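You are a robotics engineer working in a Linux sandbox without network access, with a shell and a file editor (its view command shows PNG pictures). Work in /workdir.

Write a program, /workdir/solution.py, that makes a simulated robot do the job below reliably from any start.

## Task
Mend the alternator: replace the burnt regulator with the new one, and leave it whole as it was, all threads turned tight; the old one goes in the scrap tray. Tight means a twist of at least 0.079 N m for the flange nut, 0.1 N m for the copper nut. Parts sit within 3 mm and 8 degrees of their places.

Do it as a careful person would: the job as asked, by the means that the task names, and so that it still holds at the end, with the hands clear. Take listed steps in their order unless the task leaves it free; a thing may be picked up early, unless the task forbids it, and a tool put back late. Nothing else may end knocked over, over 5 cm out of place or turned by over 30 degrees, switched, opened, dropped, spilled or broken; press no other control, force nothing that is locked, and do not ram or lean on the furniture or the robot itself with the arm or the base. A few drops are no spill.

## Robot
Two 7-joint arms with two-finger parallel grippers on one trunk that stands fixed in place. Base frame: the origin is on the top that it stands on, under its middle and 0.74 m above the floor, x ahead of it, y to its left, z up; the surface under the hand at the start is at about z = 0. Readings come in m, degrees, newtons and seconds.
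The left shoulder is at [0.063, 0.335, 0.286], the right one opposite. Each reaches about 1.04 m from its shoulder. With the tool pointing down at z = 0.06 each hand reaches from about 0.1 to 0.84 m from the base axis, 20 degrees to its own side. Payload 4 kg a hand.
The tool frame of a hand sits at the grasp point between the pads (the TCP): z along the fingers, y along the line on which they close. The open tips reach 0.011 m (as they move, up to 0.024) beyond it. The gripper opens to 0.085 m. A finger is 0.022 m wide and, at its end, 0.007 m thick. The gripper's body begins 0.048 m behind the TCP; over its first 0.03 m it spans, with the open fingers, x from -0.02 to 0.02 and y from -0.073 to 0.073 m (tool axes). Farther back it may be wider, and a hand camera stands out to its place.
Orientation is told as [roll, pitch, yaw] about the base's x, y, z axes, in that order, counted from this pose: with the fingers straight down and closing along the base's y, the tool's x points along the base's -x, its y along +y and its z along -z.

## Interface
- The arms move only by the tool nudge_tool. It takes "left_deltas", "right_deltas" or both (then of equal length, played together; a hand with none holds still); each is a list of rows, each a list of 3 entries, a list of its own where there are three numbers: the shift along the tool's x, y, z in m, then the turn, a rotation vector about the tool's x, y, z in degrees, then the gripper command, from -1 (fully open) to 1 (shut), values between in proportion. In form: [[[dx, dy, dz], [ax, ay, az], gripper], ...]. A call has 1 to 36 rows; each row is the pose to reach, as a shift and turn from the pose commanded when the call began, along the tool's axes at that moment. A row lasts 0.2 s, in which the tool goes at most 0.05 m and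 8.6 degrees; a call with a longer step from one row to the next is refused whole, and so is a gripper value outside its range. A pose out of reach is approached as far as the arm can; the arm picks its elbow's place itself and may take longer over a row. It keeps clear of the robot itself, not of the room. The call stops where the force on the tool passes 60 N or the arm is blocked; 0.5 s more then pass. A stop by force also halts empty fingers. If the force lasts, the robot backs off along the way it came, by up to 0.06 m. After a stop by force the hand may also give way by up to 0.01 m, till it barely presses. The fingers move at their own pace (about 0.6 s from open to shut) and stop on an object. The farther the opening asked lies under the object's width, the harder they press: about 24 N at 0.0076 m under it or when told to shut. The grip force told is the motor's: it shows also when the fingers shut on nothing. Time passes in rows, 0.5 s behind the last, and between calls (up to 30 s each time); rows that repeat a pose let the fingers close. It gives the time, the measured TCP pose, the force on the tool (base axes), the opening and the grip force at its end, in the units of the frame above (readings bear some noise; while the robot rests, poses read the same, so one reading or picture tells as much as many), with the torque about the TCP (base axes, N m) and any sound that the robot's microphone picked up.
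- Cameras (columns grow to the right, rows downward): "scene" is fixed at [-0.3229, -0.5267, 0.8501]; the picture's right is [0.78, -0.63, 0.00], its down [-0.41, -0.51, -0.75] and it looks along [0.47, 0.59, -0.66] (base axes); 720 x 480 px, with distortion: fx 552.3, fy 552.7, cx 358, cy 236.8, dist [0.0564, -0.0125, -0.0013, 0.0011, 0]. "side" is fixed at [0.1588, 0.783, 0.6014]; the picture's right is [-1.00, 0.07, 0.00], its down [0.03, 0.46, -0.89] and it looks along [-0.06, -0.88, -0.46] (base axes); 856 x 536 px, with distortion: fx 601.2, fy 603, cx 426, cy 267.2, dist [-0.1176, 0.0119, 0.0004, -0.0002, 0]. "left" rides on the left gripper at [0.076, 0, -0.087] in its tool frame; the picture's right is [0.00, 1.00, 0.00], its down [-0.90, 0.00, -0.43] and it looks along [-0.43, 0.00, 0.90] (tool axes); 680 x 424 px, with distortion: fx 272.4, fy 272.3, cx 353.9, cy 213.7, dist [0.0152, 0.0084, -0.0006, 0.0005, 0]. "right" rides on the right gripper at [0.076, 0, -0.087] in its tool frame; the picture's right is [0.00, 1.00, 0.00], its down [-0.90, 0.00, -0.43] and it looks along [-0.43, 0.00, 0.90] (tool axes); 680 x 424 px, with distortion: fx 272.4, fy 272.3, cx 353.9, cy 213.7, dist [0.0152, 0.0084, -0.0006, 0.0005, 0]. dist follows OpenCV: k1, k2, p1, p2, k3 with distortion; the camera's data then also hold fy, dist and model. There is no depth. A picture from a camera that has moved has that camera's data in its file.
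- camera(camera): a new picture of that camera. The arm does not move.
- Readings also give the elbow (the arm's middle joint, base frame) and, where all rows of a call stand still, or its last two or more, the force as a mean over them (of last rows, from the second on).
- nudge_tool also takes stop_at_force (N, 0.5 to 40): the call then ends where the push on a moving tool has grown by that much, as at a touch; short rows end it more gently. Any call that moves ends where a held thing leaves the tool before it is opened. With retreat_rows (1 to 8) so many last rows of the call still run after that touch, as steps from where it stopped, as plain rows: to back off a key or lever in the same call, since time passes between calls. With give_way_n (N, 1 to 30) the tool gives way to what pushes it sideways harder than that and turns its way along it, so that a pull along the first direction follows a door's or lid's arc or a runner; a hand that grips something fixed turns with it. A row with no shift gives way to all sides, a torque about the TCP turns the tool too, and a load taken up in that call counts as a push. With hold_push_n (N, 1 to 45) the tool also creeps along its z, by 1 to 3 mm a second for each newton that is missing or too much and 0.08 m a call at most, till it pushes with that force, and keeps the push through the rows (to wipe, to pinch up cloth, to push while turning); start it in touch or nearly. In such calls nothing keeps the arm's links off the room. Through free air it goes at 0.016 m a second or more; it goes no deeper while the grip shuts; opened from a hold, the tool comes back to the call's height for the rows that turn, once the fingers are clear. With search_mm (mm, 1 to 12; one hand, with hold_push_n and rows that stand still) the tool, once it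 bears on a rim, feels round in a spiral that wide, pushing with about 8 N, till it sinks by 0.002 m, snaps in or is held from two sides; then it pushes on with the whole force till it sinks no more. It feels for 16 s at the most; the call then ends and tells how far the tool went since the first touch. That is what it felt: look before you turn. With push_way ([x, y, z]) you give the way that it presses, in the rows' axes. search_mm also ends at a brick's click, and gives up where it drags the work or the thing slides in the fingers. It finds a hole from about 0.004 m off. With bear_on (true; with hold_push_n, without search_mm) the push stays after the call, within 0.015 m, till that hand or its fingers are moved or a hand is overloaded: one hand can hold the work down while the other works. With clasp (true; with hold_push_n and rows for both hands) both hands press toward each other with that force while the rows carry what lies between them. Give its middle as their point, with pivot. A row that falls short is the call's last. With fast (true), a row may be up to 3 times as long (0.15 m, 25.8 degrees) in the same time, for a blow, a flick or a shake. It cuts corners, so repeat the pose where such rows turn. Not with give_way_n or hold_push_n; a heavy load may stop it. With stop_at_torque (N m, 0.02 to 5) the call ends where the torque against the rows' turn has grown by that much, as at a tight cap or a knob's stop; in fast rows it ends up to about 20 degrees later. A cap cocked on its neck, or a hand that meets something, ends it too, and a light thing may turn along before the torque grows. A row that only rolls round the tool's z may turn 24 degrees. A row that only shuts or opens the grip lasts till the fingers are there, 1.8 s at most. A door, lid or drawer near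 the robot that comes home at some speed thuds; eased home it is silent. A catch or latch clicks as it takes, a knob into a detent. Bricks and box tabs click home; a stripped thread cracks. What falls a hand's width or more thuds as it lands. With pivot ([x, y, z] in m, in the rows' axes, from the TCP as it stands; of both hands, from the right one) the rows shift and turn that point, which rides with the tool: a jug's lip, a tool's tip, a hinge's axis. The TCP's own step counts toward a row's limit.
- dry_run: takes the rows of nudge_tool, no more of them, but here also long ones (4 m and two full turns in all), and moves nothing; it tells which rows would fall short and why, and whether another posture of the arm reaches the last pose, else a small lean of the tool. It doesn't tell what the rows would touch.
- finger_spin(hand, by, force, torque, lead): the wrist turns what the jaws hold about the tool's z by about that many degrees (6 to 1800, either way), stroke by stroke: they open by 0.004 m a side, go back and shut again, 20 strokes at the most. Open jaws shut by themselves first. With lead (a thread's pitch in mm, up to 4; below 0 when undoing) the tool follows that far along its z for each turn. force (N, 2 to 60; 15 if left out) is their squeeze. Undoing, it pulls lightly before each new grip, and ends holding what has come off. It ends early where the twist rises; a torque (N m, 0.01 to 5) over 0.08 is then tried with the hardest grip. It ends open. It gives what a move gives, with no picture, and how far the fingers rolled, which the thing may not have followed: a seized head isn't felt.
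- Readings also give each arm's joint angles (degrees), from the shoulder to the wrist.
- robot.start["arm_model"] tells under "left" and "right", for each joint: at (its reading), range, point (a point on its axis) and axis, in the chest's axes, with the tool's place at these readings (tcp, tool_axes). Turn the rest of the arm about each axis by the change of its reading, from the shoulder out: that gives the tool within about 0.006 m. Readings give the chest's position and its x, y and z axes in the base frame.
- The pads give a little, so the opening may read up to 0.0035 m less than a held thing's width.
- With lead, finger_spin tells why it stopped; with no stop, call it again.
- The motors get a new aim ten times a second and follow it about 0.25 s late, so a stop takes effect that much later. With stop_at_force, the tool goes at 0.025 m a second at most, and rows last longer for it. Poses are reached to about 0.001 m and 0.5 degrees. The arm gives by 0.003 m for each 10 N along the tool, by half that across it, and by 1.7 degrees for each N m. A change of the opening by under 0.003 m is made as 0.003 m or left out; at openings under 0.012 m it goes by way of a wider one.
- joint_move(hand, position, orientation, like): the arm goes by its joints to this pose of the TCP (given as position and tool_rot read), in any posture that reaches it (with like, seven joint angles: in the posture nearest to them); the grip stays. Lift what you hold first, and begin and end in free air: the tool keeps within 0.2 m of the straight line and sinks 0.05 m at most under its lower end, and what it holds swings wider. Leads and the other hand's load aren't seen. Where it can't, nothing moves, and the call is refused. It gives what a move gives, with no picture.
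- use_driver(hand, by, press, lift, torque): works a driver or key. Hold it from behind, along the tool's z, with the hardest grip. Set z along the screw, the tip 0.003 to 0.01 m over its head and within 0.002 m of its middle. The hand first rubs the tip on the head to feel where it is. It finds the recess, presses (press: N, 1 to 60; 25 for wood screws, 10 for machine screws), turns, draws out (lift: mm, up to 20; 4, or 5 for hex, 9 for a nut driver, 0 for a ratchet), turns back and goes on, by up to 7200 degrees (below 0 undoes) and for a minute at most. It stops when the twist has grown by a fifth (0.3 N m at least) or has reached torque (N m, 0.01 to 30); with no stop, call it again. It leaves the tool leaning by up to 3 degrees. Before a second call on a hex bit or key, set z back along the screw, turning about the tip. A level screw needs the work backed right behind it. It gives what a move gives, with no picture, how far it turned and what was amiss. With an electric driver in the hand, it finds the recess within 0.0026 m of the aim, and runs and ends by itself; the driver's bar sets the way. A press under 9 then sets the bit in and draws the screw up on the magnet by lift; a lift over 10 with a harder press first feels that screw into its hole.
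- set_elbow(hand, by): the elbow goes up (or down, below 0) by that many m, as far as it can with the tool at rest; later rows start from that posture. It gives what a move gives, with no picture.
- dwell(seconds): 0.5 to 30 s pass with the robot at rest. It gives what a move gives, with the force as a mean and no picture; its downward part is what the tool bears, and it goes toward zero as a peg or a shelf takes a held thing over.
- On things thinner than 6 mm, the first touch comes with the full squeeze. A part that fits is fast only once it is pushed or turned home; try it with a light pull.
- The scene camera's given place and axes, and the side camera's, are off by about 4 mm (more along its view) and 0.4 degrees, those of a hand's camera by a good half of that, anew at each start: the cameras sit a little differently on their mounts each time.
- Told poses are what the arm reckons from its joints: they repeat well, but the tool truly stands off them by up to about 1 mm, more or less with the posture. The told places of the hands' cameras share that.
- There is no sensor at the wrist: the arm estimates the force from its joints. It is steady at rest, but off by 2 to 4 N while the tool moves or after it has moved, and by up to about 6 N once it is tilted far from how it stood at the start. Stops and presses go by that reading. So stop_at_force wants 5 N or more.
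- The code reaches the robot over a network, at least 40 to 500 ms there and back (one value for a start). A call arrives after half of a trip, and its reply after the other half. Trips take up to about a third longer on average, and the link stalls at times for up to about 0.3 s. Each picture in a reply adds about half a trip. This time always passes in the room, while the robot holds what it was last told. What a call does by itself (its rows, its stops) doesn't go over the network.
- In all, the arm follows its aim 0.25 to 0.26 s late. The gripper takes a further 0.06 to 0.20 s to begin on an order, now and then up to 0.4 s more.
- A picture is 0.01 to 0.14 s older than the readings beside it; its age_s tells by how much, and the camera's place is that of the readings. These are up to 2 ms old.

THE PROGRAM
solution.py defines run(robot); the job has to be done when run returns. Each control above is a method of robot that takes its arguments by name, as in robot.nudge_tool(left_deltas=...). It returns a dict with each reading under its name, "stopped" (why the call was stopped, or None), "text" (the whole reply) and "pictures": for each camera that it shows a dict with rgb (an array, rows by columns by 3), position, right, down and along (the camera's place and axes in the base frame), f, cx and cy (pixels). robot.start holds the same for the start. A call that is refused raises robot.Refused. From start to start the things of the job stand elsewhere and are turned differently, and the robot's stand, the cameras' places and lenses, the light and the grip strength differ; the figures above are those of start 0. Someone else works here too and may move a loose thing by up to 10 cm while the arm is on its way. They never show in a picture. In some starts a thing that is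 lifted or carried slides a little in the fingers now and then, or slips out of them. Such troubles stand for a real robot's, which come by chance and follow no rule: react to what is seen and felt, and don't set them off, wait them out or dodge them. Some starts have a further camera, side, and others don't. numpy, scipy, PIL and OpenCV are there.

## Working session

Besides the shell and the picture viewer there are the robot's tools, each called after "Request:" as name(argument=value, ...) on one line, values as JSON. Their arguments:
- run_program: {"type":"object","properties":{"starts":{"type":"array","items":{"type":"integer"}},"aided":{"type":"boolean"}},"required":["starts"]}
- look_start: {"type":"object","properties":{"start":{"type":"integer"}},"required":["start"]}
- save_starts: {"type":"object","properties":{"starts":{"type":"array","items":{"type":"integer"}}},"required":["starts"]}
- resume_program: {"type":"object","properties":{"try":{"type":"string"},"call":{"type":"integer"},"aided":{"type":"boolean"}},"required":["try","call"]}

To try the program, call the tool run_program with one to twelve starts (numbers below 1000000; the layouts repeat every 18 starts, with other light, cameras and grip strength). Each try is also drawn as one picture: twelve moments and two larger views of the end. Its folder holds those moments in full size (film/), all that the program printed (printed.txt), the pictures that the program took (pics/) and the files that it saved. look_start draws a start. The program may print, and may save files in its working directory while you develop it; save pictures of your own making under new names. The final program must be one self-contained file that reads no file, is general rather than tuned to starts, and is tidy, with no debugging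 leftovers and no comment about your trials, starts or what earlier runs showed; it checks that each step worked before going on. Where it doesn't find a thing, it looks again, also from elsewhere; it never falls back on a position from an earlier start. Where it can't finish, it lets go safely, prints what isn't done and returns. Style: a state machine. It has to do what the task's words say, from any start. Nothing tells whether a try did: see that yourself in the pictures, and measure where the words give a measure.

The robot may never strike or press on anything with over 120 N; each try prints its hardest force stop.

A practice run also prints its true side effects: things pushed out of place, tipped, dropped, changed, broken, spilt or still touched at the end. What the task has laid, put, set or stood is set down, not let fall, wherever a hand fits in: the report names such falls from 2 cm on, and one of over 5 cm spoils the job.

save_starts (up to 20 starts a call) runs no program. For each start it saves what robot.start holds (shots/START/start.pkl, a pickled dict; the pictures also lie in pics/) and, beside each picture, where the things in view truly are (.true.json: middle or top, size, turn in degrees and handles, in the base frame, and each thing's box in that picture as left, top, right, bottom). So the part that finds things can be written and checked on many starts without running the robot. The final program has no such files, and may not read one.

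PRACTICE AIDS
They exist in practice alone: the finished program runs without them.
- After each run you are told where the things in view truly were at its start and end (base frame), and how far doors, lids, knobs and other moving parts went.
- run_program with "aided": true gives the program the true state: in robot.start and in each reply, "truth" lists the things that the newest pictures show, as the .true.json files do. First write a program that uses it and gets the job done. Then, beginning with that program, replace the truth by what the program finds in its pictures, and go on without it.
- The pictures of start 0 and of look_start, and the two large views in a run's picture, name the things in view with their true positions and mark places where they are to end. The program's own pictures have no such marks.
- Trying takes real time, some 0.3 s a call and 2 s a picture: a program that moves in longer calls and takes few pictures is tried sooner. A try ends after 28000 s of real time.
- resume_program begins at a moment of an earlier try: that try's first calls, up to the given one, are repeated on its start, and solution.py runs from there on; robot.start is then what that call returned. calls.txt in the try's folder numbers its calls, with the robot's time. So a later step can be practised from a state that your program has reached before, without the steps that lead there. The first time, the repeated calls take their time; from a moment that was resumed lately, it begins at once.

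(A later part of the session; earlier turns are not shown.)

```bash
cd /workdir && wc -l src/* && cat src/f_job.py
```

```text
  213 src/a_geometry.py
  200 src/b_things.py
  312 src/c_vision.py
  186 src/d_arm.py
  370 src/e_bench.py
  705 src/f_job.py
 1986 total


# ---------------------------------------------------------------------------- the job

SURVEY_VIEWS = [frame(x, y, 380, -90) for x, y in ((330, 170), (305, -205), (120, -225), (170, 100))]
MORE_VIEWS = [frame(x, y, 330, -60) for x, y in ((250, -40), (150, -120), (290, 270), (400, 40))]
SWEEP = [frame(x, y) for x, y in lattice(range(30, 551, 130), range(-330, 451, 130))]
MEETING = frame(380, 0, 440)
STROKE = 240
FEELERS = ((0, 0), (1.3, 0), (-1.3, 0), (0, 1.3), (0, -1.3), (2.6, 0), (-2.6, 0))
MOST_TRIES = 14


class State(enum.Enum):
    (SURVEY, NEXT, TAKE_OFF, PICK_UP, PUT_ASIDE, TURN_OVER, HAND_OVER, SCRAP, FIT, TIGHTEN,
     SEARCH, BACK_OFF, INSPECT, GIVE_UP, DONE) = range(15)


class Job:
    """The state machine. Each state is a method that does one step and names the next state."""

    def __init__(self, robot):
        self.left, self.right = Arm(robot, "left"), Arm(robot, "right")
        self.arm = self.right
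        self.cover = Part("alternator cover", dark, COVER_RESTS, frame(z=COVER_SEAT))
        self.layers = [
            Part("copper nut", copper, COPPER_NUT_RESTS, frame(*TERMINAL, COVER_TOP + 12)),
            Part("insulating bush", red, BUSH_RESTS, frame(*TERMINAL, COVER_TOP)),
            *(Part("flange nut", grey, FLANGE_NUT_RESTS, frame(*stud, COVER_TOP)) for stud in STUDS),
            self.cover, Part("slip ring guard", grey, GUARD_RESTS, frame(z=HUB_TOP))]
        self.burnt = Part("burnt regulator", dark, BURNT_RESTS, frame(STUDS[0][0], 0, HUB_TOP))
        self.new = Part("new regulator", blue, NEW_RESTS, self.burnt.seat, Place.UNKNOWN)
        self.bench = Bench([*self.layers, self.burnt, self.new])
        self.part = self.grasp = self.grip = None
        self.felt, self.trims = [], 0

    def run(self):
        state, visits = State.SURVEY, collections.Counter()
        while state is not State.DONE:
            visits[state, self.part] += 1
            if state in (State.BACK_OFF, State.PICK_UP) and visits[state, self.part] > MOST_TRIES:
                state = State.GIVE_UP
            try:
                state = self.step(state)
            except Exception as trouble:
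                print(f"{self.part.name if self.part else 'survey'}: {trouble}")
                state = State.BACK_OFF

    def step(self, state):
        return getattr(self, state.name.lower())()

    # ------------------------------------------------------------------------ states

    def survey(self):
        arm, bench = self.use(self.left), self.bench
        views = [self.view(pose) for pose in SURVEY_VIEWS]
        bench.wall = bench.leaflet = bench.tray = None
        bench.alternator = guess = self.find(views, "alternator", COVER_PATTERN, POST_SOLIDS)
        bench.leaflet = self.find(views, "leaflet", LEAFLET_PATTERN, bench.landmarks())
        bench.wall = self.find(views, "wall", WALL_PATTERN, bench.landmarks(), (450, 800, -5, 5))
        close = [self.view(arm.with_wrist(at_height(guess, z), wrist) @ frame(x=-15))
                 for z, wrist in ((270, 0), (220, 120), (220, 0), (220, -120))]
        bench.alternator, share = calibrate(close, [views[0], views[3]], guess)
        if share < 0.55:
            raise Trouble("the alternator is not seen well")
        bench.tray = self.find(views, "scrap tray", TRAY_PATTERN, bench.landmarks())
        self.new.pose = self.find(views, "new regulator", REGULATOR_PATTERN, bench.landmarks())
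        self.new.place = Place.LOOSE
        bench.bare = bare_table(views, bench.CELLS, bench.landmarks())
        for body in bench.lying():
            bench.bare |= body.gap(bench.CELLS) < 8
        bench.kept_free = [COVER.bodies[0].moved(self.parking(self.cover, COVER.grasps[0]))]
        return State.NEXT

    def next(self):
        for self.part in self.layers:
            if self.part.astray and self.way_to_take():
                return State.PICK_UP
        self.part = self.due()
        if self.part is None:
            return State.INSPECT
        return State.TAKE_OFF if self.part.place is Place.SEAT else State.PICK_UP

    def take_off(self):
        part = self.part
        self.use(self.left)
        if part.kind.pitch:
            self.unscrew()
        else:
            self.grasp = next(iter(self.good_grasps(self.left, part.kind.grasps, self.seat(part))), None)
            self.take(self.seat(part))
        self.lift()
        if part.kind.pitch:
            self.trim_camera()
        return self.errand()

    def pick_up(self):
        self.locate()
        self.take(self.part.pose)
        self.lift()
        return self.errand()

    def put_aside(self):
        if self.part is self.cover:
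            self.bench.kept_free = []
        pose = self.parking(self.part, self.grasp)
        self.bench.spoilt.append(pose)
        self.set_down(pose, Place.LOOSE)
        self.bench.spoilt.pop()
        return State.NEXT

    def turn_over(self):
        arm, part, release = self.arm, self.part, self.leaning_release()
        pose = self.turning_spot(release)
        hand = pose @ release.pose
        self.bench.spoilt.append(pose)
        *way, upright = arm.righting(hand)
        self.travel(upright)
        lowered = arm.lean(way[::-1]) and (arm.feel(hand, step=5, force=7) or arm.pose[2, 3] < hand[2, 3] + 8)
        if lowered and self.holds():
            self.bench.spoilt.pop()
            part.pose, part.place = pose, Place.UNKNOWN
            arm.set_jaws(release.opening)
            arm.go(arm.aim @ frame(z=30), step=10)
        arm.play(arm.righting(arm.aim))
        if part.place is Place.HAND:
            raise Trouble("it has not been turned over")
        return State.SEARCH

    def hand_over(self):
        """Turns the overturned cover up: one hand holds it on edge, and the other takes it by its hub."""
        giver, part, grasp = self.arm, self.part, COVER.grasps[0]
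        taker = self.right if giver is self.left else self.left
        self.travel(MEETING)
        giver.go(MEETING @ motion(turn=(-90 * giver.sign, 0, 0)))
        self.check_hold()
        cover = giver.pose @ inverse(self.grip) @ part.kind.shape.pose
        hand = motion(apply(cover @ grasp.pose, (0, 0, 3)), (-90 * taker.sign, 0, 0))
        if taker.go(hand @ frame(z=70)) and taker.feel(hand, step=5):
            taker.set_jaws(SHUT)
        if abs(taker.opening - grasp.width) < 2:
            self.arm, part.kind, self.grip = taker, COVER, inverse(cover) @ taker.pose
            self.grasp = replace(grasp, pose=self.grip)
        free = giver if self.arm is taker else taker
        free.set_jaws(grasp.opening)
        free.play(free.lines([free.aim, free.aim @ frame(z=70), free.aside]))
        self.arm.go(MEETING)
        if part.kind is not COVER:
            raise Trouble("the other hand has not taken it")
        return State.PUT_ASIDE

    def scrap(self):
        self.find_tray()
        middle, obstacles = raised(self.bench.tray, TRAY_FLOOR), self.bench.obstacles()
        poses = [middle @ frame(yaw=yaw) @ frame(x=6) for yaw in range(0, 360, 15)]
        best = max(poses, key=lambda pose: self.merit(self.arm, pose, self.grasp, obstacles))
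        if self.merit(self.arm, best, self.grasp, obstacles) < 0:
            return State.PUT_ASIDE
        self.set_down(best, Place.TRAY)
        return State.NEXT

    def fit(self):
        arm, part, kind = self.arm, self.part, self.part.kind
        seat = self.seat(part)
        if kind.round:
            seat = arm.with_wrist(seat, STROKE / 2 if kind.pitch else 0) @ frame(yaw=-yaw_of(self.grip))
        self.travel(raised(seat @ self.grip, kind.travel))
        taken = self.grip
        for feeler in FEELERS:
            self.grip = self.seen_grip(taken)
            goal = raised(seat, kind.thread) @ self.grip @ frame(*feeler)
            arm.go(at_height(goal, self.clear_height()), step=10)
            arm.go(at_height(goal, self.clear_height()))
            arm.feel(raised(goal, -2))
            self.check_hold()
            if arm.pose[2, 3] < goal[2, 3] + (2.8 if kind.pitch else 5):
                break
            arm.go(at_height(arm.aim, self.clear_height()), step=5)
        else:
            raise Trouble("it does not go on")
        part.place, part.pose = Place.SEAT, seat
        if kind.pitch:
            part.rise = kind.thread
            return State.TIGHTEN
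        self.let_go()
        self.confirm_seat()
        return State.NEXT

    def tighten(self):
        arm, part, kind = self.arm, self.part, self.part.kind
        while part.rise > 1.3 * kind.pitch:
            self.stroke(-STROKE)
            self.regrip_nut(STROKE if part.rise > 1.3 * kind.pitch else STROKE / 2)
        for _ in range(5):
            if arm.spin(360, kind.pitch, 0.12):
                break
        part.rise = 0.0
        self.regrip_nut(60 * round(1 - arm.wrist / 60))
        self.find_flats()
        if arm.pose[2, 3] > (self.seat(part) @ self.grasp.pose)[2, 3] + 2.5:
            raise Trouble("it has stuck above its seat")
        self.turn_till_jaws_part()
        self.let_go()
        part.rise = None
        return State.NEXT

    def search(self):
        part = self.part
        if part.pose[2, 3] > 100 and apart(part.pose, self.bench.alternator) < 120 and self.find_on_stud():
            return State.NEXT
        for poses in self.search_rounds():
            self.use(self.left)
            pictures = [picture for picture in map(self.view_if_possible, poses) if picture]
            if any(map(self.recognise, self.likely_places(pictures))):
                return State.NEXT
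        print(f"{part.name}: it is not to be found")
        return State.GIVE_UP

    def back_off(self):
        part = self.part
        if part is None:
            return State.SURVEY
        if part.place is Place.HAND:
            if self.holds():
                return State.PUT_ASIDE
            part.pose = self.arm.pose @ inverse(self.grip)
        elif part.place is Place.SEAT:
            part.pose = self.seat(part)
        elif part.place is Place.LOOSE:
            part.misses.append((part.kind, part.pose, self.grasp))
        part.place = Place.UNKNOWN
        self.let_go()
        return State.SEARCH

    def inspect(self):
        self.use(self.left)
        self.part, in_tray = self.burnt, inverse(self.bench.tray) @ self.burnt.pose
        picture = self.find_tray()
        guesses = self.bench.tray @ in_tray, self.bench.tray @ frame(yaw=180) @ in_tray
        if all(sight(picture, self.burnt.kind, guess, (4, 4, 0, 0, 0, 5)) is None for guess in guesses):
            raise Trouble("it is not in the tray")
        self.withdraw()
        print("The alternator is mended.")
        return State.DONE

    def give_up(self):
        for _ in range(3):
            try:
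                if self.laden and self.holds():
                    self.put_aside()
                self.let_go()
                self.withdraw()
                break
            except Exception as trouble:
                print(f"letting go: {trouble}")
        if self.burnt.place is not Place.TRAY:
            print("Not done: the burnt regulator is not in the scrap tray.")
        for part in (self.new, *reversed(self.layers)):
            if part.place is not Place.SEAT:
                print(f"Not done: the {part.name} is not in its place.")
            elif part.rise is not None:
                print(f"Not done: the {part.name} is not tight.")
        return State.DONE

    # ------------------------------------------------------------------------ looking

    def view(self, pose):
        self.travel(pose)
        return self.arm.look()

    def view_if_possible(self, pose):
        try:
            return self.view(pose)
        except NoWay:
            return None

    def find(self, views, name, pattern, screens, area=WORK_AREA):
        """Finds a thing by its colours in these pictures, to which more are added if need be."""
        for pose in [None, *MORE_VIEWS, *SURVEY_VIEWS]:
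            if pose is not None:
                views.append(self.view(pose))
            found, score = search(views, pattern, area, screens)
            if score > 0.45:
                return found
        raise Trouble(f"the {name} is not to be seen")

    def find_tray(self):
        bench, screens = self.bench, self.bench.on_alternator(ALTERNATOR_SOLIDS)
        views = [self.view(bench.lookout(self.arm, bench.tray, 200))]
        bench.tray = self.find(views, "scrap tray", TRAY_PATTERN, screens, about(bench.tray, 120))
        return views[-1]

    def locate(self):
        """Brings a hand over the loose part, and follows it if it has been moved."""
        part = self.part
        for _ in range(4):
            way = self.way_to_take()
            if way is None:
                raise Trouble("no hand can get at it")
            self.use(way[0])
            self.grasp = way[1]
            self.travel(part.pose @ self.grasp.pose @ frame(z=HOVER), self.grasp.opening)
            slack = (2, 2, 1, 2, 2, 4) if part.leans else (3, 3, 0, 0, 0, 8)
            before = part.pose
            pose = sight(self.arm.look(), part.kind, before, slack, least=part.kind.least_score)
            if pose is None:
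                raise Trouble("it is not where it was")
            part.pose = pose
            if apart(pose, before) < 4 and angle_of(inverse(before) @ pose) < 8:
                return
        raise Trouble("it is not seen clearly")

    def seen_grip(self, taken):
        """How the part sits in the fingers, in which it may have turned or slid down since it was taken."""
        self.check_hold()
        kind, picture = self.part.kind, self.arm.look()
        pads, expected = picture.hand @ frame(z=-18), picture.hand @ inverse(taken)
        for down in (1.5, 0.1):
            slack = (1.5, 0.2, down, 0, 0, 0) if kind.round else (1.5, 0.3, down, 0, 4, 4 * (kind is not REGULATOR))
            pose = sight(picture, kind, expected, slack, pads)
            if pose is not None and (pose @ inverse(expected) @ pads)[2, 3] < pads[2, 3] + 0.8:
                return inverse(pose) @ picture.hand
        return taken

    def trim_camera(self):
        """Mends the camera's place by a nut that is known to be in the middle of the fingers."""
        arm, picture = self.arm, self.arm.look()
        pose = sight(picture, self.part.kind, picture.hand @ inverse(self.grip), (1, 1, 0, 0, 0, 0))
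        if pose is not None and apart(pose, picture.hand) < 2.5:
            self.trims += 1
            shift = -(inverse(picture.hand) @ pose)[:2, 3] / self.trims
            arm.mount_error = inverse(arm.mount) @ frame(*shift) @ arm.mount @ arm.mount_error

    def confirm_seat(self):
        part = self.part
        slack = (0.4, 0.4, 2.5, 0, 0, 0) if part.kind.round else (0.7, 0.7, 2, 2, 2, 8)
        pose = sight(self.arm.look(), part.kind, self.seat(part), slack)
< truncated lines 345-395 >
...60) if guess[2, 3] != HUB_TOP else (3, 3, 5, 6, 6, 60)
        for kind in part.rests:
            score, pose = rate_in_all(pictures, kind, guess, slack)
            if leaning:
                better, leant = rate_leaning(pictures, kind, guess)
                score, pose = (better, leant) if better > score + 0.1 else (score, pose)
            middle, on_side = apply(pose, [kind.shape.middle]), 0 < kind.tilt < 180 and not kind.round
            if any(picture.tinted(part.colour, kind.shape, middle) for picture in pictures):
                ways.append((score + 0.2 * (on_side - len(part.missed(kind, pose))), kind, pose))
        return sorted(ways, key=lambda way: -way[0])

    def recognise(self, guess):
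        """Looks closely, from up to three sides, whether the lost part lies here, and how."""
        part, bench, pictures, ways = self.part, self.bench, [], []
        arm = self.use(self.right if bench.lookout(self.left, guess, part.look_height) is None else self.left)
        for wrists in ((0, 40, -40), (120, 80), (-120, -80)):
            if picture := self.view_if_possible(bench.lookout(arm, guess, part.look_height, wrists)):
                pictures.append(picture)
                ways = self.likely_rests(pictures, guess)
                doubt = max([1.1] + [way[0] for way in ways[1:]]) + 0.25
                if not ways or not (0.45 if part.kind.big else 0.7) <= ways[0][0] <= doubt:
                    break
        if ways and part.kind.big and len(pictures) > 1 and ways[0][0] < 1.35:
            ways = self.likely_rests(pictures, guess, leaning=True)
        if not ways:
            return False
        score, kind, pose = ways[0]
        least = 0.95 if kind.big else 0.75 if bench.was_bare(pose) else 1.15
        if score < least or not bench.vacant(part, pose[None, :3, 3]):
            return False
        part.kind, part.pose, part.place = kind, pose, Place.LOOSE
        if part is self.burnt and bench.in_tray(part) and self.way_to_take() is None:
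            part.place = Place.TRAY
        return True

    # ------------------------------------------------------------------------ handling

    def seat(self, part):
        return self.bench.alternator @ part.seat

    def clear_height(self):
        """The hand's height at which what it holds is clear of the studs."""
        return (self.seat(self.part) @ self.grip)[2, 3] + self.part.kind.travel

    def due(self):
        """The part whose turn it is to come off or to go on, or None."""
        if self.burnt.on_top:
            return next(part for part in (*self.layers, self.burnt) if part.on_top)
        if self.burnt.place is not Place.TRAY:
            return self.burnt
        return next((part for part in (self.new, *reversed(self.layers))
                     if part.place is not Place.SEAT or part.rise is not None), None)

    def errand(self):
        """What is to be done with the part in the hand."""
        if self.part is self.burnt:
            return State.SCRAP if self.arm is self.left else State.PUT_ASIDE
        if self.grasp.serves and self.part is self.cover and self.part.kind.tilt:
            return State.HAND_OVER
        if not self.grasp.serves or self.arm is self.right:
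            return State.PUT_ASIDE
        if self.part.kind.tilt:
            return State.TURN_OVER
        return State.FIT if self.part is self.due() else State.PUT_ASIDE

    def travel(self, goal, jaws=None):
        """Goes to a pose by a clear way, with what the hand holds."""
        arm = self.arm
        if goal is None:
            raise NoWay("the arm cannot get there")
        load = [apply(inverse(self.grip), self.part.kind.skin)] if self.laden else []
        arm.jaws = arm.jaws if jaws is None else jaws
        arm.unwind_wrist()
        for again in (False, True):
            if again or arm.twisted:
                self.untwist(arm.wrist_at(goal), load)
            there = self.move(goal, load)
            if there and not arm.twisted:
                break
        if not there:
            raise NoWay("there is no clear way for the arm")
        if self.laden:
            self.check_hold()

    def move(self, goal, load):
        """Goes to the goal if there is a clear way, and tells whether there is."""
        poses = self.bench.way(self.arm, goal, load)
        if poses and not self.arm.play(poses):
            raise Trouble(f"the arm has not got there ({self.arm.stopped})")
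        return bool(poses)

    def untwist(self, wrist, load):
        """Gives the arm an easy posture, high above the things."""
        arm, hub = self.arm, frame(270, -30 * self.arm.sign, 400)
        if not self.move(arm.with_wrist(hub, arm.wrist), load):
            arm.rise(hub[2, 3] - arm.aim[2, 3])
        if arm.pose[2, 3] > 340:
            arm.untwist(arm.with_wrist(hub, wrist))

    def withdraw(self):
        self.travel(self.arm.aside, WIDE)

    def use(self, arm):
        """Lets this arm do the work, with the other out of its way."""
        if arm is not self.arm:
            self.withdraw()
            self.arm = arm
        return arm

    @property
    def laden(self):
        return self.part is not None and self.part.place is Place.HAND

    def holds(self):
        return self.arm.jaws == SHUT and self.arm.opening > self.grasp.least

    def check_hold(self):
        if not self.holds():
            raise Trouble("it has slipped out of the fingers")

    def merit(self, arm, pose, grasp, obstacles):
        """How good it is to hold a part so at this pose; below zero it cannot be done."""
        hand = pose @ grasp.pose
        room = self.bench.room(arm, hand, grasp.opening, obstacles)
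        return -1 if room < 1.5 else 4 + min(room, 12) - abs(arm.wrist_at(hand)) / 50

    def good_grasps(self, arm, grasps, pose, least=0):
        """Those of the grasps with which the part can be taken at this pose, the best first."""
        part, bench = self.part, self.bench
        obstacles = bench.obstacles(but=part, alternator=not part.on_top)
        astray = inverse(self.seat(part)) @ pose
        if part.on_top and (apart(astray, frame()) > 5 or not part.kind.round and angle_of(astray) > 10):
            obstacles += bench.superstructure()
        round_seat, worths = bench.landmarks(alternator=False), {}
        for grasp in grasps:
            here, bonus = self.merit(arm, pose, grasp, obstacles), 0
            if grasp.serves and arm is self.left:
                turns_freely = part.kind.round or part.kind.tilt
                there = 0 if turns_freely else self.merit(arm, self.seat(part), grasp, round_seat)
                bonus = 20 + 2 * there if there >= 0 else 0
            if here >= least and (bonus or not grasp.serves or arm is self.right):
                worths[grasp] = here + bonus - grasp.flaw
        return sorted(worths, key=worths.get, reverse=True)

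    def way_to_take(self):
        """With which arm and grasp the loose part can be taken up, or None. Untried grasps come first."""
        part, again = self.part, None
        plain, tried = part.kind.grasps + part.kind.other_grasps, part.missed(part.kind, part.pose)
        cramped = [[grasp.cramped(lean, aside) for grasp in plain
                    for lean, aside in itertools.product({-ahead, ahead}, {-across, across})]
                   for across in (0, 10) for ahead in (0, 15, 30, 45)]
        leasts, choices = (6, 0) if part.astray else (0,), (part.kind.grasps, plain, *cramped)
        for least, grasps, arm in itertools.product(leasts, choices, (self.left, self.right)):
            for grasp in self.good_grasps(arm, grasps, part.pose, least):
                if not any(map(grasp.resembles, tried)):
                    return arm, grasp
                again = again or (arm, grasp)
        return again

    def leaning_release(self):
        """How the hand stands over the table when it lets the tipped part tumble upright."""
        kind, lean = self.part.kind, lean_of(frame(yaw=-yaw_of(self.grip)) @ self.grip)[1]
        hand = motion(turn=(0, max(lean - kind.tilt, -kind.lean), 0))
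        lowest = min(apply(hand @ inverse(self.grip), kind.shape.outline)[:, 2].min(),
                     apply(hand, hand_skin(round(self.arm.opening)))[:, 2].min() - 2)
        return Grasp(raised(hand, -lowest), self.grasp.width, self.grasp.width + 24, serves=False)

    def turning_spot(self, release):
        arm = self.left
        for pose in itertools.islice(self.bench.turning_spots(arm, self.part, release), 150):
            way = arm.righting(pose @ release.pose)[::-1]
            if arm.can_follow(arm.lines([arm.aim, at_height(arm.aim, 200), *way, pose @ release.pose])):
                return pose
        raise Trouble("there is no room to turn it over")

    def parking(self, part, grasp):
        """A pose on the table at which the part can be set down and taken up again."""
        obstacles = self.bench.obstacles(but=part)
        again = grasp if grasp.serves else part.kind.grasps[0]
        near = part.pose if part is self.new else self.seat(part)
        for least in (12, 6):
            for poses in self.bench.spots(self.left, part, near):
                merits = [min(self.merit(arm, pose, one, obstacles)
                              for arm, one in {(self.arm, grasp), (self.left, again)}) for pose in poses]
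                if max(merits) >= least:
                    return poses[np.argmax(merits)]
        raise Trouble("there is no room for it on the table")

    def take(self, pose):
        """Comes down on the part at this pose and shuts the fingers on it."""
        arm, part, grasp = self.arm, self.part, self.grasp
        if grasp is None:
            raise Trouble("the hand cannot get at it")
        hand = pose @ grasp.pose
        self.travel(hand @ frame(z=APPROACH), grasp.opening)
        if not arm.feel(hand, step=5):
            if arm.pose[2, 3] > hand[2, 3] + 4:
                raise Trouble("the fingers have met something")
            arm.go(raised(arm.pose, 1.5), touching=True)
        arm.set_jaws(SHUT)
        if part.kind.pitch:
            self.find_flats()
        if not grasp.least + 1 < arm.opening < grasp.width + 2:
            raise Trouble("the fingers have not taken it")
        part.misses = []
        x, _, z = (inverse(hand) @ arm.pose)[:3, 3]
        self.grip = grasp.pose @ frame(x, 0, z)

    def lift(self):
        """Lifts the part in the fingers clear of what it is on."""
        arm, part, start = self.arm, self.part, self.arm.aim
        height = max(self.clear_height(), start[2, 3] + 5) if part.on_top else start[2, 3] + 20
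        part.place, part.rise = Place.HAND, None
        lifted = arm.feel(at_height(start, height), step=5, force=15)
        self.check_hold()
        if not lifted:
            arm.feel(start)
            self.let_go()
            raise Trouble("it does not come off")

    def set_down(self, pose, place):
        arm, part = self.arm, self.part
        hand = pose @ self.grip
        self.travel(raised(hand, 35))
        arm.feel(raised(hand, -1), step=5, force=7)
        self.check_hold()
        if arm.pose[2, 3] > hand[2, 3] + 10:
            raise Trouble("something is in the way of setting it down")
        held = arm.pose @ inverse(self.grip)
        part.pose, part.place = frame(*held[:2, 3], pose[2, 3], yaw_of(held)), place
        self.let_go()
        seen = sight(arm.look(), part.kind, part.pose, (2, 2, 0, 0, 0, 4), least=part.kind.least_score)
        if seen is None:
            raise Trouble("it does not lie where it was set down")
        part.pose = seen

    def let_go(self):
        arm = self.arm
        arm.set_jaws(max(self.grasp.opening if self.grasp else WIDE, arm.jaws))
        arm.rise(HOVER, step=15)

    # ------------------------------------------------------------------------ nuts

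    def nut_pose(self):
        return raised(self.seat(self.part), self.part.rise or 0)

    def regrip_nut(self, turn):
        place = (self.nut_pose() @ self.grasp.pose)[:3, 3]
        if not self.arm.regrip(turn, self.grasp.opening, frame(*place, yaw_of(self.arm.aim))):
            raise Trouble(f"the wrist has been stopped ({self.arm.stopped})")
        self.check_hold()

    def feel_stud(self):
        """Mends the alternator's place by where the jaws are drawn when they hold a nut on its stud."""
        across, middle = self.arm.pose[:2, 1], self.bench.alternator[:2, 3]
        self.felt.append((across, across @ (self.arm.pose[:2, 3] - self.seat(self.part)[:2, 3] + middle)))
        ways, places = map(np.array, zip(*self.felt))
        middle += np.linalg.solve(ways.T @ ways + 0.5 * np.eye(2), ways.T @ (places - ways @ middle))

    def find_flats(self):
        """Regrips until the jaws lie on two flats."""
        arm, grasp = self.arm, self.grasp
        turn = math.copysign(17, -arm.wrist_at(arm.aim))
        for _ in range(6):
            if arm.opening < grasp.width + 0.55:
                return
            if arm.opening > 1.16 * grasp.width + 0.6:
                arm.set_jaws(grasp.opening)
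                arm.go(raised(arm.aim, 1.5), touching=True)
                arm.set_jaws(SHUT)
            else:
                arm.regrip(turn, grasp.opening)
        raise Trouble("the jaws do not find its flats")

    def stroke(self, turn):
        part = self.part
        rise = min((part.rise or 0) + part.kind.pitch * turn / 360, part.kind.thread + 0.7)
        if not self.arm.roll(turn, rise - (part.rise or 0)):
            raise Trouble(f"the turn has been stopped ({self.arm.stopped})")
        part.rise = rise

    def turn_till_jaws_part(self):
        """Turns on until the nut's corners force the jaws apart, which takes more than the twist asked."""
        flats = self.arm.opening
        for _ in range(24):
            self.arm.roll(-5)
            flats = min(flats, self.arm.opening)
            if self.arm.opening > flats + 0.65:
                return
        raise Trouble("it does not get tight")

    def comes_free(self):
        """Tries with a light pull whether the nut is off its thread."""
        arm, before = self.arm, self.arm.aim
        height = arm.pose[2, 3]
        arm.go(raised(before, 3), touching=True)
        if arm.pose[2, 3] > height + 1.6:
            return True
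        arm.go(before, touching=True)
        return False

    def unscrew(self):
        arm, part, nut = self.arm, self.part, self.nut_pose()
        self.grasp = min(part.kind.grasps, key=lambda grasp: abs(arm.wrist_at(nut @ grasp.pose) + STROKE / 2))
        self.take(nut)
        self.grip = self.grasp.pose
        for _ in range(16):
            self.stroke(STROKE)
            if part.rise > part.kind.thread - 1.2 * part.kind.pitch and self.comes_free():
                return
            self.feel_stud()
            self.regrip_nut(-STROKE)
            self.feel_stud()
        raise Trouble("it does not come off its thread")


def run(robot):
    Job(robot).run()
```

```bash
cd /workdir && sed -n 340,400p src/f_job.py
```

```text
    def sits(self, pose):
        """Whether the part is seen in its seat. A picture tells a small part's height only roughly."""
        kind, miss = self.part.kind, inverse(self.seat(self.part)) @ pose
        return (np.linalg.norm(miss[:2, 3]) < 3 and abs(miss[2, 3]) < (3 if kind.big else 7)
                and (kind.round or abs(yaw_of(miss)) < 4.5 and angle_of(miss) < 7))

    def find_on_stud(self):
        """Looks whether the lost part is in its seat, or on the way down to it."""
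        part, kind, seat = self.part, self.part.rests[0], self.seat(self.part)
        picture = self.view(self.bench.lookout(self.use(self.left), seat, part.look_height))
        slack = (0.5, 0.5, 4, 0, 0, 0) if kind.round else (1.5, 1.5, 5, 4, 4, 6)
        pose = sight(picture, kind, raised(seat, 5), slack, least=1.35 if kind is GUARD else 1.1)
        if pose is None or len(part.missed(kind, pose)) >= 2:
            return False
        part.kind = kind
        if kind.pitch:
            part.rise = np.clip(pose[2, 3] - seat[2, 3] - 0.5, 0, kind.thread)
        part.pose, part.place = pose, Place.SEAT if kind.pitch or self.sits(pose) else Place.LOOSE
        return True

    def search_rounds(self):
        """Poses from which to look for the lost part: about where it was, from high up, then all over."""
        last = at_height(self.part.pose, 0)
        near = [last @ frame(*spot) for spot in [(0, 0), *circle(0, 0, 100, 4)]]
        yield [self.bench.lookout(self.left, spot, 220) for spot in near]
        yield MORE_VIEWS + SURVEY_VIEWS
        spots = sorted(SWEEP, key=lambda spot: apart(spot, last))
        for first in range(0, len(spots), 4):
            yield [self.bench.lookout(self.left, spot, 150, (60, -60, 0)) for spot in spots[first:first + 4]]

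    def likely_places(self, pictures):
        """Where the pictures show something like the lost part; what is new on the table comes first."""
        part, bench, likely = self.part, self.bench, []
        top = COVER_TOP if self.cover.place is Place.SEAT else HUB_TOP
        grounds = [(picture, bench.ground(part, picture.eye, top)) for picture in pictures]
        matches = [(score + 0.2 * bench.was_bare(pose) - apart(pose, part.pose) / 2000, pose)
                   for (picture, places), kind in itertools.product(grounds, part.rests)
                   for score, pose in scan(picture, kind, part.colour, places)
                   if len(part.missed(kind, pose)) < 3]
        for _, pose in sorted(matches, key=lambda match: -match[0]):
            if all(apart(pose, other) > 10 for other in likely):
                likely.append(pose)
        return likely[:6]

    def likely_rests(self, pictures, guess, leaning=False):
        """Score, kind and pose for each way the part may lie, the best first. A side shows faintly."""
        part, ways = self.part, []
        slack = (2.5, 2.5, 0, 0, 0, 60) if guess[2, 3] != HUB_TOP else (3, 3, 5, 6, 6, 60)
        for kind in part.rests:
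            score, pose = rate_in_all(pictures, kind, guess, slack)
            if leaning:
                better, leant = rate_leaning(pictures, kind, guess)
                score, pose = (better, leant) if better > score + 0.1 else (score, pose)
            middle, on_side = apply(pose, [kind.shape.middle]), 0 < kind.tilt < 180 and not kind.round
            if any(picture.tinted(part.colour, kind.shape, middle) for picture in pictures):
                ways.append((score + 0.2 * (on_side - len(part.missed(kind, pose))), kind, pose))
        return sorted(ways, key=lambda way: -way[0])

    def recognise(self, guess):
        """Looks closely, from up to three sides, whether the lost part lies here, and how."""
```

```bash
cd /workdir && cat src/e_bench.py
```

```text
# ---------------------------------------------------------------------------- the bench

WORK_AREA = (-50, 560, -380, 380)
HOVER, APPROACH = 45, 30


@dataclass(eq=False)
class Grasp:
    """Where the hand takes a part, in the part's frame.

    serves tells whether the part can be fitted from this grasp or, if it is tipped, turned over.
    flaw grows as it holds the part off its middle or askew.
    """
    pose: np.ndarray
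    width: float
    opening: float
    serves: bool = True
    flaw: float = 0.0

    @property
    def least(self):
        """The least opening at which it holds. From a grasp that only moves it, a part may turn."""
        return self.width - 3 if self.serves else 0.5 * self.width

    def leant(self, lean):
        """The same grasp, leant over the fingertips' lower corner."""
        corner = frame(11 * np.sign(lean), 0, -finger_reach(self.width))
        shift = frame(x=-4 * np.sign(lean))
        return replace(self, pose=self.pose @ shift @ corner @ motion(turn=(0, lean, 0)) @ inverse(corner))

    def cramped(self, lean, aside):
        """The same grasp with the jaws less open, leant forward and over one fingertip's outer edge."""
        opening = self.width + 8
        edge = frame(0, -np.sign(aside) * (opening / 2 + 7.5), -finger_reach(self.width))
        pose = self.leant(lean).pose @ edge @ motion(turn=(aside, 0, 0)) @ inverse(edge)
        return replace(self, pose=pose, opening=opening, serves=self.serves and lean == aside == 0)

    def resembles(self, other):
        step = inverse(self.pose) @ other.pose
        return np.linalg.norm(step[:3, 3]) < 10 and angle_of(step) < 20


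@dataclass(eq=False)
class Kind:
    """What parts of one kind share while they rest on the same side.

    travel is the way from clear of the studs to the seat. A tipped kind leans by tilt toward
    its x, and is let go with the hand leaning back by lean.
    """
    shape: Shape
    bodies: tuple
    grasps: list
    travel: float
    symmetry: int = 360
    pitch: float = 0.0
    thread: float = 0.0
    tilt: float = 0.0
    lean: float = 0.0

    @property
    def round(self):
        """Whether it may lie or sit turned any way."""
        return self.symmetry < 360

    @property
    def big(self):
        return self.shape.radius > 30

    @property
    def least_score(self):
        """How well it has to show where it is expected. Small and tipped parts show faintly."""
        return 0.85 if self.big and not self.tilt else 0.65

    @cached_property
    def skin(self):
        return np.vstack([body.skin(8) for body in self.bodies])

    @cached_property
    def other_grasps(self):
        """Grasps all over it that only serve to move it."""
        shape, grasps = self.shape, []
        points = np.vstack([shape.outline, *(apply(shape.pose, solid.skin(3)) for solid in shape.solids)])
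        for yaw, x in itertools.product(range(0, 360, 15), steps_within(shape.radius - 4, 7)):
            hand = frame(yaw=yaw) @ frame(x=x)
            along, across, up = apply(inverse(hand), points).T
            tips = up[abs(along) < 11].max(initial=20.5) - 18
            whole, inner = (across[(abs(along) < half) & (up > tips)] for half in (13, 7))
            if len(inner) and (width := np.ptp(whole)) < min(60, np.ptp(inner) + 1.5):
                pose = hand @ frame(0, whole.min() + width / 2, tips + finger_reach(width))
                flaw = apart(pose, frame()) / 5 + 4 * abs(math.sin(math.radians(2 * yaw))) * (not self.round)
                grasps.append(Grasp(pose, width, width + 12, False, flaw))
        return grasps

    def tipped(self, tilt, grasps, lean=64, yaw=0, symmetry=360, shape=None):
        """The same part, turned by yaw about its own axis and then tipped over."""
        shape, rest = shape or self.shape, motion(turn=(0, tilt, 0)) @ frame(yaw=yaw)
        points = apply(rest, shape.outline)
        low, high = points.min(0), points.max(0)
        rest = frame(*-(low + high)[:2] / 2, -low[2]) @ rest
        bodies = tuple(body.moved(rest) for body in self.bodies)
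        return Kind(shape.moved(rest), bodies, grasps, self.travel, symmetry, tilt=tilt, lean=lean)


def grasps_about(x, z, width, yaws):
    return [Grasp(frame(x, 0, z, yaw), width, width + 14) for yaw in yaws]


def turning(x, z, width, yaws=(0,), lean=0):
    """Grasps of a tipped part at x, from which it can be turned over."""
    return [replace(grasp, pose=grasp.pose @ frame(x=0 if lean else 6)).leant(lean)
            for grasp in grasps_about(x, z, width, yaws)]


def round_kind(shape, radius, height, width, grip_height, travel, symmetry=360, **more):
    grasps = grasps_about(0, grip_height, width, range(30, 390, 60 if symmetry == 60 else 15))
    return Kind(shape, (column(circle(0, 0, radius, 12), 0, height),), grasps, travel, symmetry, **more)


def nut_rests(flange, flats, bore, pitch, thread, travel):
    nut = round_kind(nut_shape(flange, flats, bore), flange / 2, 8.8, flats, 26.5, travel, 60,
                     pitch=pitch, thread=thread)
    on_side, on_head = (lying_nut_shape(flange, flats, bore, on_flat) for on_flat in (True, False))
    return (nut, nut.tipped(104, turning(-3.5, 26.5, flange), shape=on_side),
            nut.tipped(180, turning(0, 26.5, flange, range(0, 360, 15)), symmetry=15, shape=on_head))


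FLANGE_NUT_RESTS = nut_rests(14, 10.1, 6, pitch=1.0, thread=6.3, travel=18)
COPPER_NUT_RESTS = nut_rests(17, 12.9, 8, pitch=1.25, thread=7.5, travel=20)
BUSH = round_kind(bush_shape(), 10.5, 12, 20.9, 26, 32, symmetry=15)
BUSH_RESTS = BUSH, BUSH.tipped(90, turning(0, 27, 20.9))
COVER = replace(round_kind(cover_shape(), 66, 48, 27.1, 57, 64),
                bodies=(column(circle(0, 0, 66, 12), 0, 32), column(circle(0, 0, 14, 8), 32, 48)))
COVER_RESTS = COVER, COVER.tipped(
    180, [Grasp(frame(z=52, yaw=yaw) @ frame(y=-63), 3, 20) for yaw in range(0, 360, 15)],
    shape=hollow_cover_shape())
GUARD = Kind(guard_shape(), (box((-17.5, 12.5), (-12.5, 12.5), (0, 23)),), grasps_about(2, 35, 24.7, (0, 180)), 27)
GUARD_RESTS = (GUARD, GUARD.tipped(61, turning(0, 27, 24.7), yaw=180),
               GUARD.tipped(90, turning(0, 28, 24.7, lean=26)),
               GUARD.tipped(180, turning(-2.5, 29, 24.7, lean=26)))
REGULATOR = Kind(
    regulator_shape(), (box((-29.4, 16.5), (-21.6, 21.6), (0, 22)), box((-6.4, 6.4), (-46.4, 46.4), (0, 24))),
    grasps_about(-20, 25, 43.9, (0, 180)), 45)
BURNT_RESTS = REGULATOR, REGULATOR.tipped(180, [])
NEW_RESTS = REGULATOR, REGULATOR.tipped(180, turning(0, 28, 46, (0, 180), lean=45), lean=76, yaw=90)


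class Place(enum.Enum):
    SEAT, HAND, LOOSE, TRAY, UNKNOWN = range(5)


@dataclass(eq=False)
class Part:
    """rests are the kinds as which it can lie, the upright one first; kind is how it lies now.

    seat is in the alternator's frame. rise is how far a nut that is not tight stands above it.
    misses tells as which kind, where and with which grasp it has not been got since it was last held.
    """
    name: str
    colour: object
    rests: tuple
    seat: np.ndarray
    place: Place = Place.SEAT
    pose: np.ndarray = None
    rise: float = None
    misses: list = field(default_factory=list)

    def __post_init__(self):
        self.kind = self.rests[0]

    def missed(self, kind, pose):
        """The grasps with which it has not been got from here, when it was taken to lie so."""
        return [grasp for other, place, grasp in self.misses
                if kind is other and math.dist(pose[:3, 3], place[:3, 3]) < 8]

    @property
    def look_height(self):
        """The hand's height above it for a close look."""
        return self.rests[0].grasps[0].pose[2, 3] + HOVER

    @property
    def leans(self):
        return abs(lean_of(self.pose)).max() > 0.01

    @property
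    def astray(self):
        """Whether it lies about otherwise than upright on the table."""
        return self.place is Place.LOOSE and bool(self.kind.tilt or self.leans or self.pose[2, 3] > 1)

    @property
    def on_top(self):
        """Whether it is on the alternator, in its seat or not."""
        return self.place is Place.SEAT or self.place is Place.LOOSE and self.pose[2, 3] > 100


@cache
def hand_skin(opening):
    return np.vstack([solid.skin(8) for solid in (*finger_solids(opening), *WRIST_SOLIDS)])


def gap(poses, points, obstacles):
    """The least distance from the obstacles that the points keep at all these poses."""
    points = np.vstack([apply(pose, points) for pose in poses]).astype(np.float32)
    low, high = points.min(0) - 30, points.max(0) + 30
    return min([solid.gap(points).min() for solid in obstacles
                if (solid.corners.max(0) > low).all() and (solid.corners.min(0) < high).all()] + [30])


def over_table(point):
    return WORK_AREA[0] < point[0] < WORK_AREA[1] and WORK_AREA[2] - 30 < point[1] < WORK_AREA[3] + 30


class Bench:
    """What is known of the table and of what stands on it."""
    CELL = 4
    XS, YS = np.arange(-40, 621, CELL), np.arange(-420, 521, CELL)
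    CELLS = level(lattice(XS, YS), 0)

    def __init__(self, parts):
        self.parts = parts
        self.alternator = self.wall = self.leaflet = self.tray = self.bare = None
        self.kept_free, self.spoilt = [], []

    def on_alternator(self, solids):
        return [solid.moved(self.alternator) for solid in solids]

    def landmarks(self, alternator=True):
        """The big things, as far as they have been found."""
        solids = [*POST_SOLIDS, *(column(circle(60, y, 58, 12), 0, 340) for y in (-330, 330))]
        if alternator and self.alternator is not None:
            solids += self.on_alternator(ALTERNATOR_SOLIDS)
        if self.wall is not None:
            solids.append(WALL_SOLID.moved(self.wall))
        if self.leaflet is not None:
            solids.append(LEAFLET_SOLID.moved(self.leaflet))
        if self.tray is not None:
            solids += [wall.moved(self.tray) for wall in TRAY_WALLS]
        return solids

    def lying(self, but=None):
        return [body.moved(part.pose) for part in self.parts for body in part.kind.bodies
                if part.place in (Place.LOOSE, Place.TRAY) and part is not but]

    def obstacles(self, but=None, alternator=True):
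        return self.landmarks(alternator) + self.lying(but)

    def superstructure(self):
        """What stands on the alternator: its studs and the parts that are seated."""
        seated = [body.moved(part.seat) for part in self.parts for body in part.kind.bodies
                  if part.place is Place.SEAT]
        return self.on_alternator([*STUD_SOLIDS, *seated])

    def in_tray(self, part):
        return TRAY_SOLID.moved(self.tray).gap(apply(part.pose, part.kind.skin) + (0, 0, 1)).max() < 0

    def ground(self, part, eye, top):
        """Places in view on which a lost part may lie, with the alternator's top so high."""
        plate, _, body, _ = self.on_alternator(ALTERNATOR_SOLIDS)
        open_cells = binary_dilation(self.bare.reshape(len(self.XS), -1), iterations=4).ravel()
        for solid in self.landmarks():
            open_cells |= solid.gap(self.CELLS) < 60
        cells = self.CELLS[open_cells & (np.linalg.norm(self.CELLS[:, :2] - eye[:2], axis=1) < 1.2 * eye[2])]
        places = (cells[:, None] + level(lattice((-1, 1), (-1, 1)), 0)).reshape(-1, 3)
        for solid, z in ((TRAY_SOLID.moved(self.tray), TRAY_FLOOR), (plate, 12), (body, top)):
            places[solid.gap(places + (0, 0, 1)) < 0, 2] = z
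        for solid in self.obstacles(but=part):
            places = places[~solid.blocks(eye, places + (0, 0, 8), swell=-1) | (places[:, 2] == top)]
        return places[self.vacant(part, places)]

    def vacant(self, part, places):
        """Which of the places are not taken up by the other parts or the alternator's bolts."""
        solids = self.lying(but=part) + self.on_alternator(BOLT_SOLIDS)
        solids += self.superstructure() if part.rests[0].pitch else []
        return np.all([solid.gap(places + (0, 0, 5)) > 3.5 for solid in solids], axis=0)

    def was_bare(self, pose):
        return self.bare[np.linalg.norm(self.CELLS - pose[:3, 3], axis=1).argmin()] and pose[2, 3] < 1

    def room(self, arm, pose, opening, obstacles):
        """How clear the hand stays when it comes to this pose along its fingers."""
        skin = hand_skin(round(opening))
        if not (arm.reaches(pose) and arm.reaches(raised(pose, 110))) or apply(pose, skin)[:, 2].min() < 0.5:
            return -1
        return gap([pose, *(raised(pose @ frame(z=APPROACH), by) for by in (0, 30))], skin, obstacles)

    def lookout(self, arm, pose, above, wrists=(0, 60, -60, 120, -120)):
        """A free pose of the hand, at least so high above this one, from which its camera sees it."""
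        obstacles, spot = self.obstacles(), pose[None, :3, 3] + (0, 0, 8)
        screens = [solid for solid in obstacles if solid.gap(spot) > 8]
        for hidden, more, back, wrist in itertools.product((False, True), (0, 50, 110, 180), (-0.3, 0.3), wrists):
            hand = arm.with_wrist(raised(pose, above + more), wrist) @ frame(x=back * (above + more))
            eye = (hand @ arm.mount)[:3, 3]
            if (arm.reaches(hand) and over_table(hand[:3, 3])
                    and (hidden or not any(solid.blocks(eye, spot) for solid in screens))
                    and gap([hand, raised(hand, 40)], hand_skin(WIDE), obstacles) >= 15):
                return hand
        return None

    def elbow_room(self, part):
        """For each cell, how far the bare table goes on about it when the part is away."""
        free = self.bare.copy()
        for solid in self.obstacles(but=part) + self.kept_free + [TRAY_SOLID.moved(self.tray)]:
            free &= solid.gap(self.CELLS + (0, 0, 4)) > 0
        for spot in self.spoilt:
            free &= np.linalg.norm(self.CELLS - spot[:3, 3], axis=1) > 10
        free = np.pad(free.reshape(len(self.XS), -1), 1).astype(np.uint8)
        return self.CELL * cv2.distanceTransform(free, cv2.DIST_L2, 5)[1:-1, 1:-1]

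    def turning_spots(self, arm, part, release):
        """Poses on the table at which the leaning hand can let go of the part, the best first."""
        distance, obstacles = self.elbow_room(part), self.obstacles(but=part)
        skin, places = hand_skin(round(release.opening)), self.CELLS[:, :2]
        low, spare = skin[apply(release.pose, skin)[:, 2] < 25], distance.ravel() - part.kind.shape.radius
        span = np.linalg.norm(places - arm.shoulder[:2], axis=1)
        in_reach = np.minimum(span - NEAREST, FARTHEST - span)
        worth = (np.minimum(spare, 55) + np.minimum(in_reach, 50)
                 - 0.05 * np.linalg.norm(places - self.alternator[:2, 3], axis=1))
        usable = (spare >= 5) & (in_reach > 20) & (places[:, 0] > 40) & (places % (4 * self.CELL) == 0).all(1)
        for place in places[usable][np.argsort(-worth[usable])]:
            poses = [frame(*place, yaw=yaw) for yaw in range(0, 360, 15)]
            for pose in sorted(poses, key=lambda pose: abs(abs(arm.wrist_at(pose)) - 50)):
                hand = pose @ release.pose
                cells = ((apply(hand, low)[:, :2] - places[0]) / self.CELL).round().astype(int)
                forearm = between(*arm.links(hand), 30)
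                if (distance[tuple(np.clip(cells, 0, np.array(distance.shape) - 1).T)].all()
                        and over_table(forearm[-1])
                        and all(solid.gap(forearm).min() > 60 for solid in obstacles)
                        and self.room(arm, hand, release.opening, obstacles) >= 8
                        and gap(arm.righting(hand), skin, obstacles) >= 8):
                    yield pose

    def spots(self, arm, part, near):
        """Bare places for a part, the handiest first: for each, the poses in which it fits there."""
        distance = self.elbow_room(part)
        steps, yaws = self.CELL * np.arange(-17, 18), np.arange(0, 360, 15)
        spare = []
        for yaw in yaws:
            patch = apply(frame(yaw=-yaw), level(lattice(steps, steps), 4))
            footprint = np.any([body.gap(patch) < 1 for body in part.kind.bodies], axis=0)
            spare.append(cv2.erode(distance, footprint.reshape(len(steps), -1).astype(np.uint8)).ravel())
        spare, places = np.array(spare), self.CELLS[:, :2]
        span = np.linalg.norm(places - arm.shoulder[:2], axis=1)
        cost = np.linalg.norm(places - near[:2, 3], axis=1) - 12 * np.minimum(spare.max(0), 38)
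        usable = ((spare.max(0) >= 8) & (span > NEAREST + 10) & (span < FARTHEST - 30)
                  & (places[:, 0] > 20) & (np.abs(places[:, 1]) <= arm.shoulder[1] + 10))
        while usable.any():
            best = np.where(usable, cost, np.inf).argmin()
            usable &= np.linalg.norm(places - places[best], axis=1) > 15
            enough = spare[:, best] >= max(8, min(24, spare[:, best].max() - 4))
            yield [frame(*places[best], yaw=yaw) for yaw in yaws[enough]]

    def way(self, arm, goal, load=()):
        """A clear way up, across and down to the goal, as low as can be, or None."""
        start, obstacles = arm.aim, self.obstacles()
        points = np.vstack([hand_skin(round(max(arm.opening, arm.jaws))), *load])
        lowest = max(start[2, 3], goal[2, 3], 100 if apart(start, goal) > 30 else 0)
        heights = [*np.arange(lowest, max(lowest, 400) + 1, 15), *np.arange(100, lowest, 30)]
        middle = frame(*(start[:3, 3] + goal[:3, 3]) / 2)
        for margin, ahead, z in itertools.product((10, 3), (None, 50, 110), heights):
            hubs = [] if ahead is None else [
                arm.with_wrist(frame(x=ahead) @ middle, arm.wrist_at(end)) for end in (start, goal)]
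            corners = [at_height(corner, max(z, corner[2, 3])) for corner in (start, *hubs, goal)]
            across = [arm.under_ceiling(pose) for pose in corners[:1] + arm.lines(corners, 22, 16)]
            if all(map(arm.reaches, across[1:])) and gap(across, points, obstacles) >= margin:
                across = [arm.under_ceiling(pose) for pose in corners[:1] + arm.lines(corners, 35, 7.5)]
                poses = arm.lines([start, *across, goal])
                if arm.can_follow(poses):
                    return poses + [goal]
        return None
```

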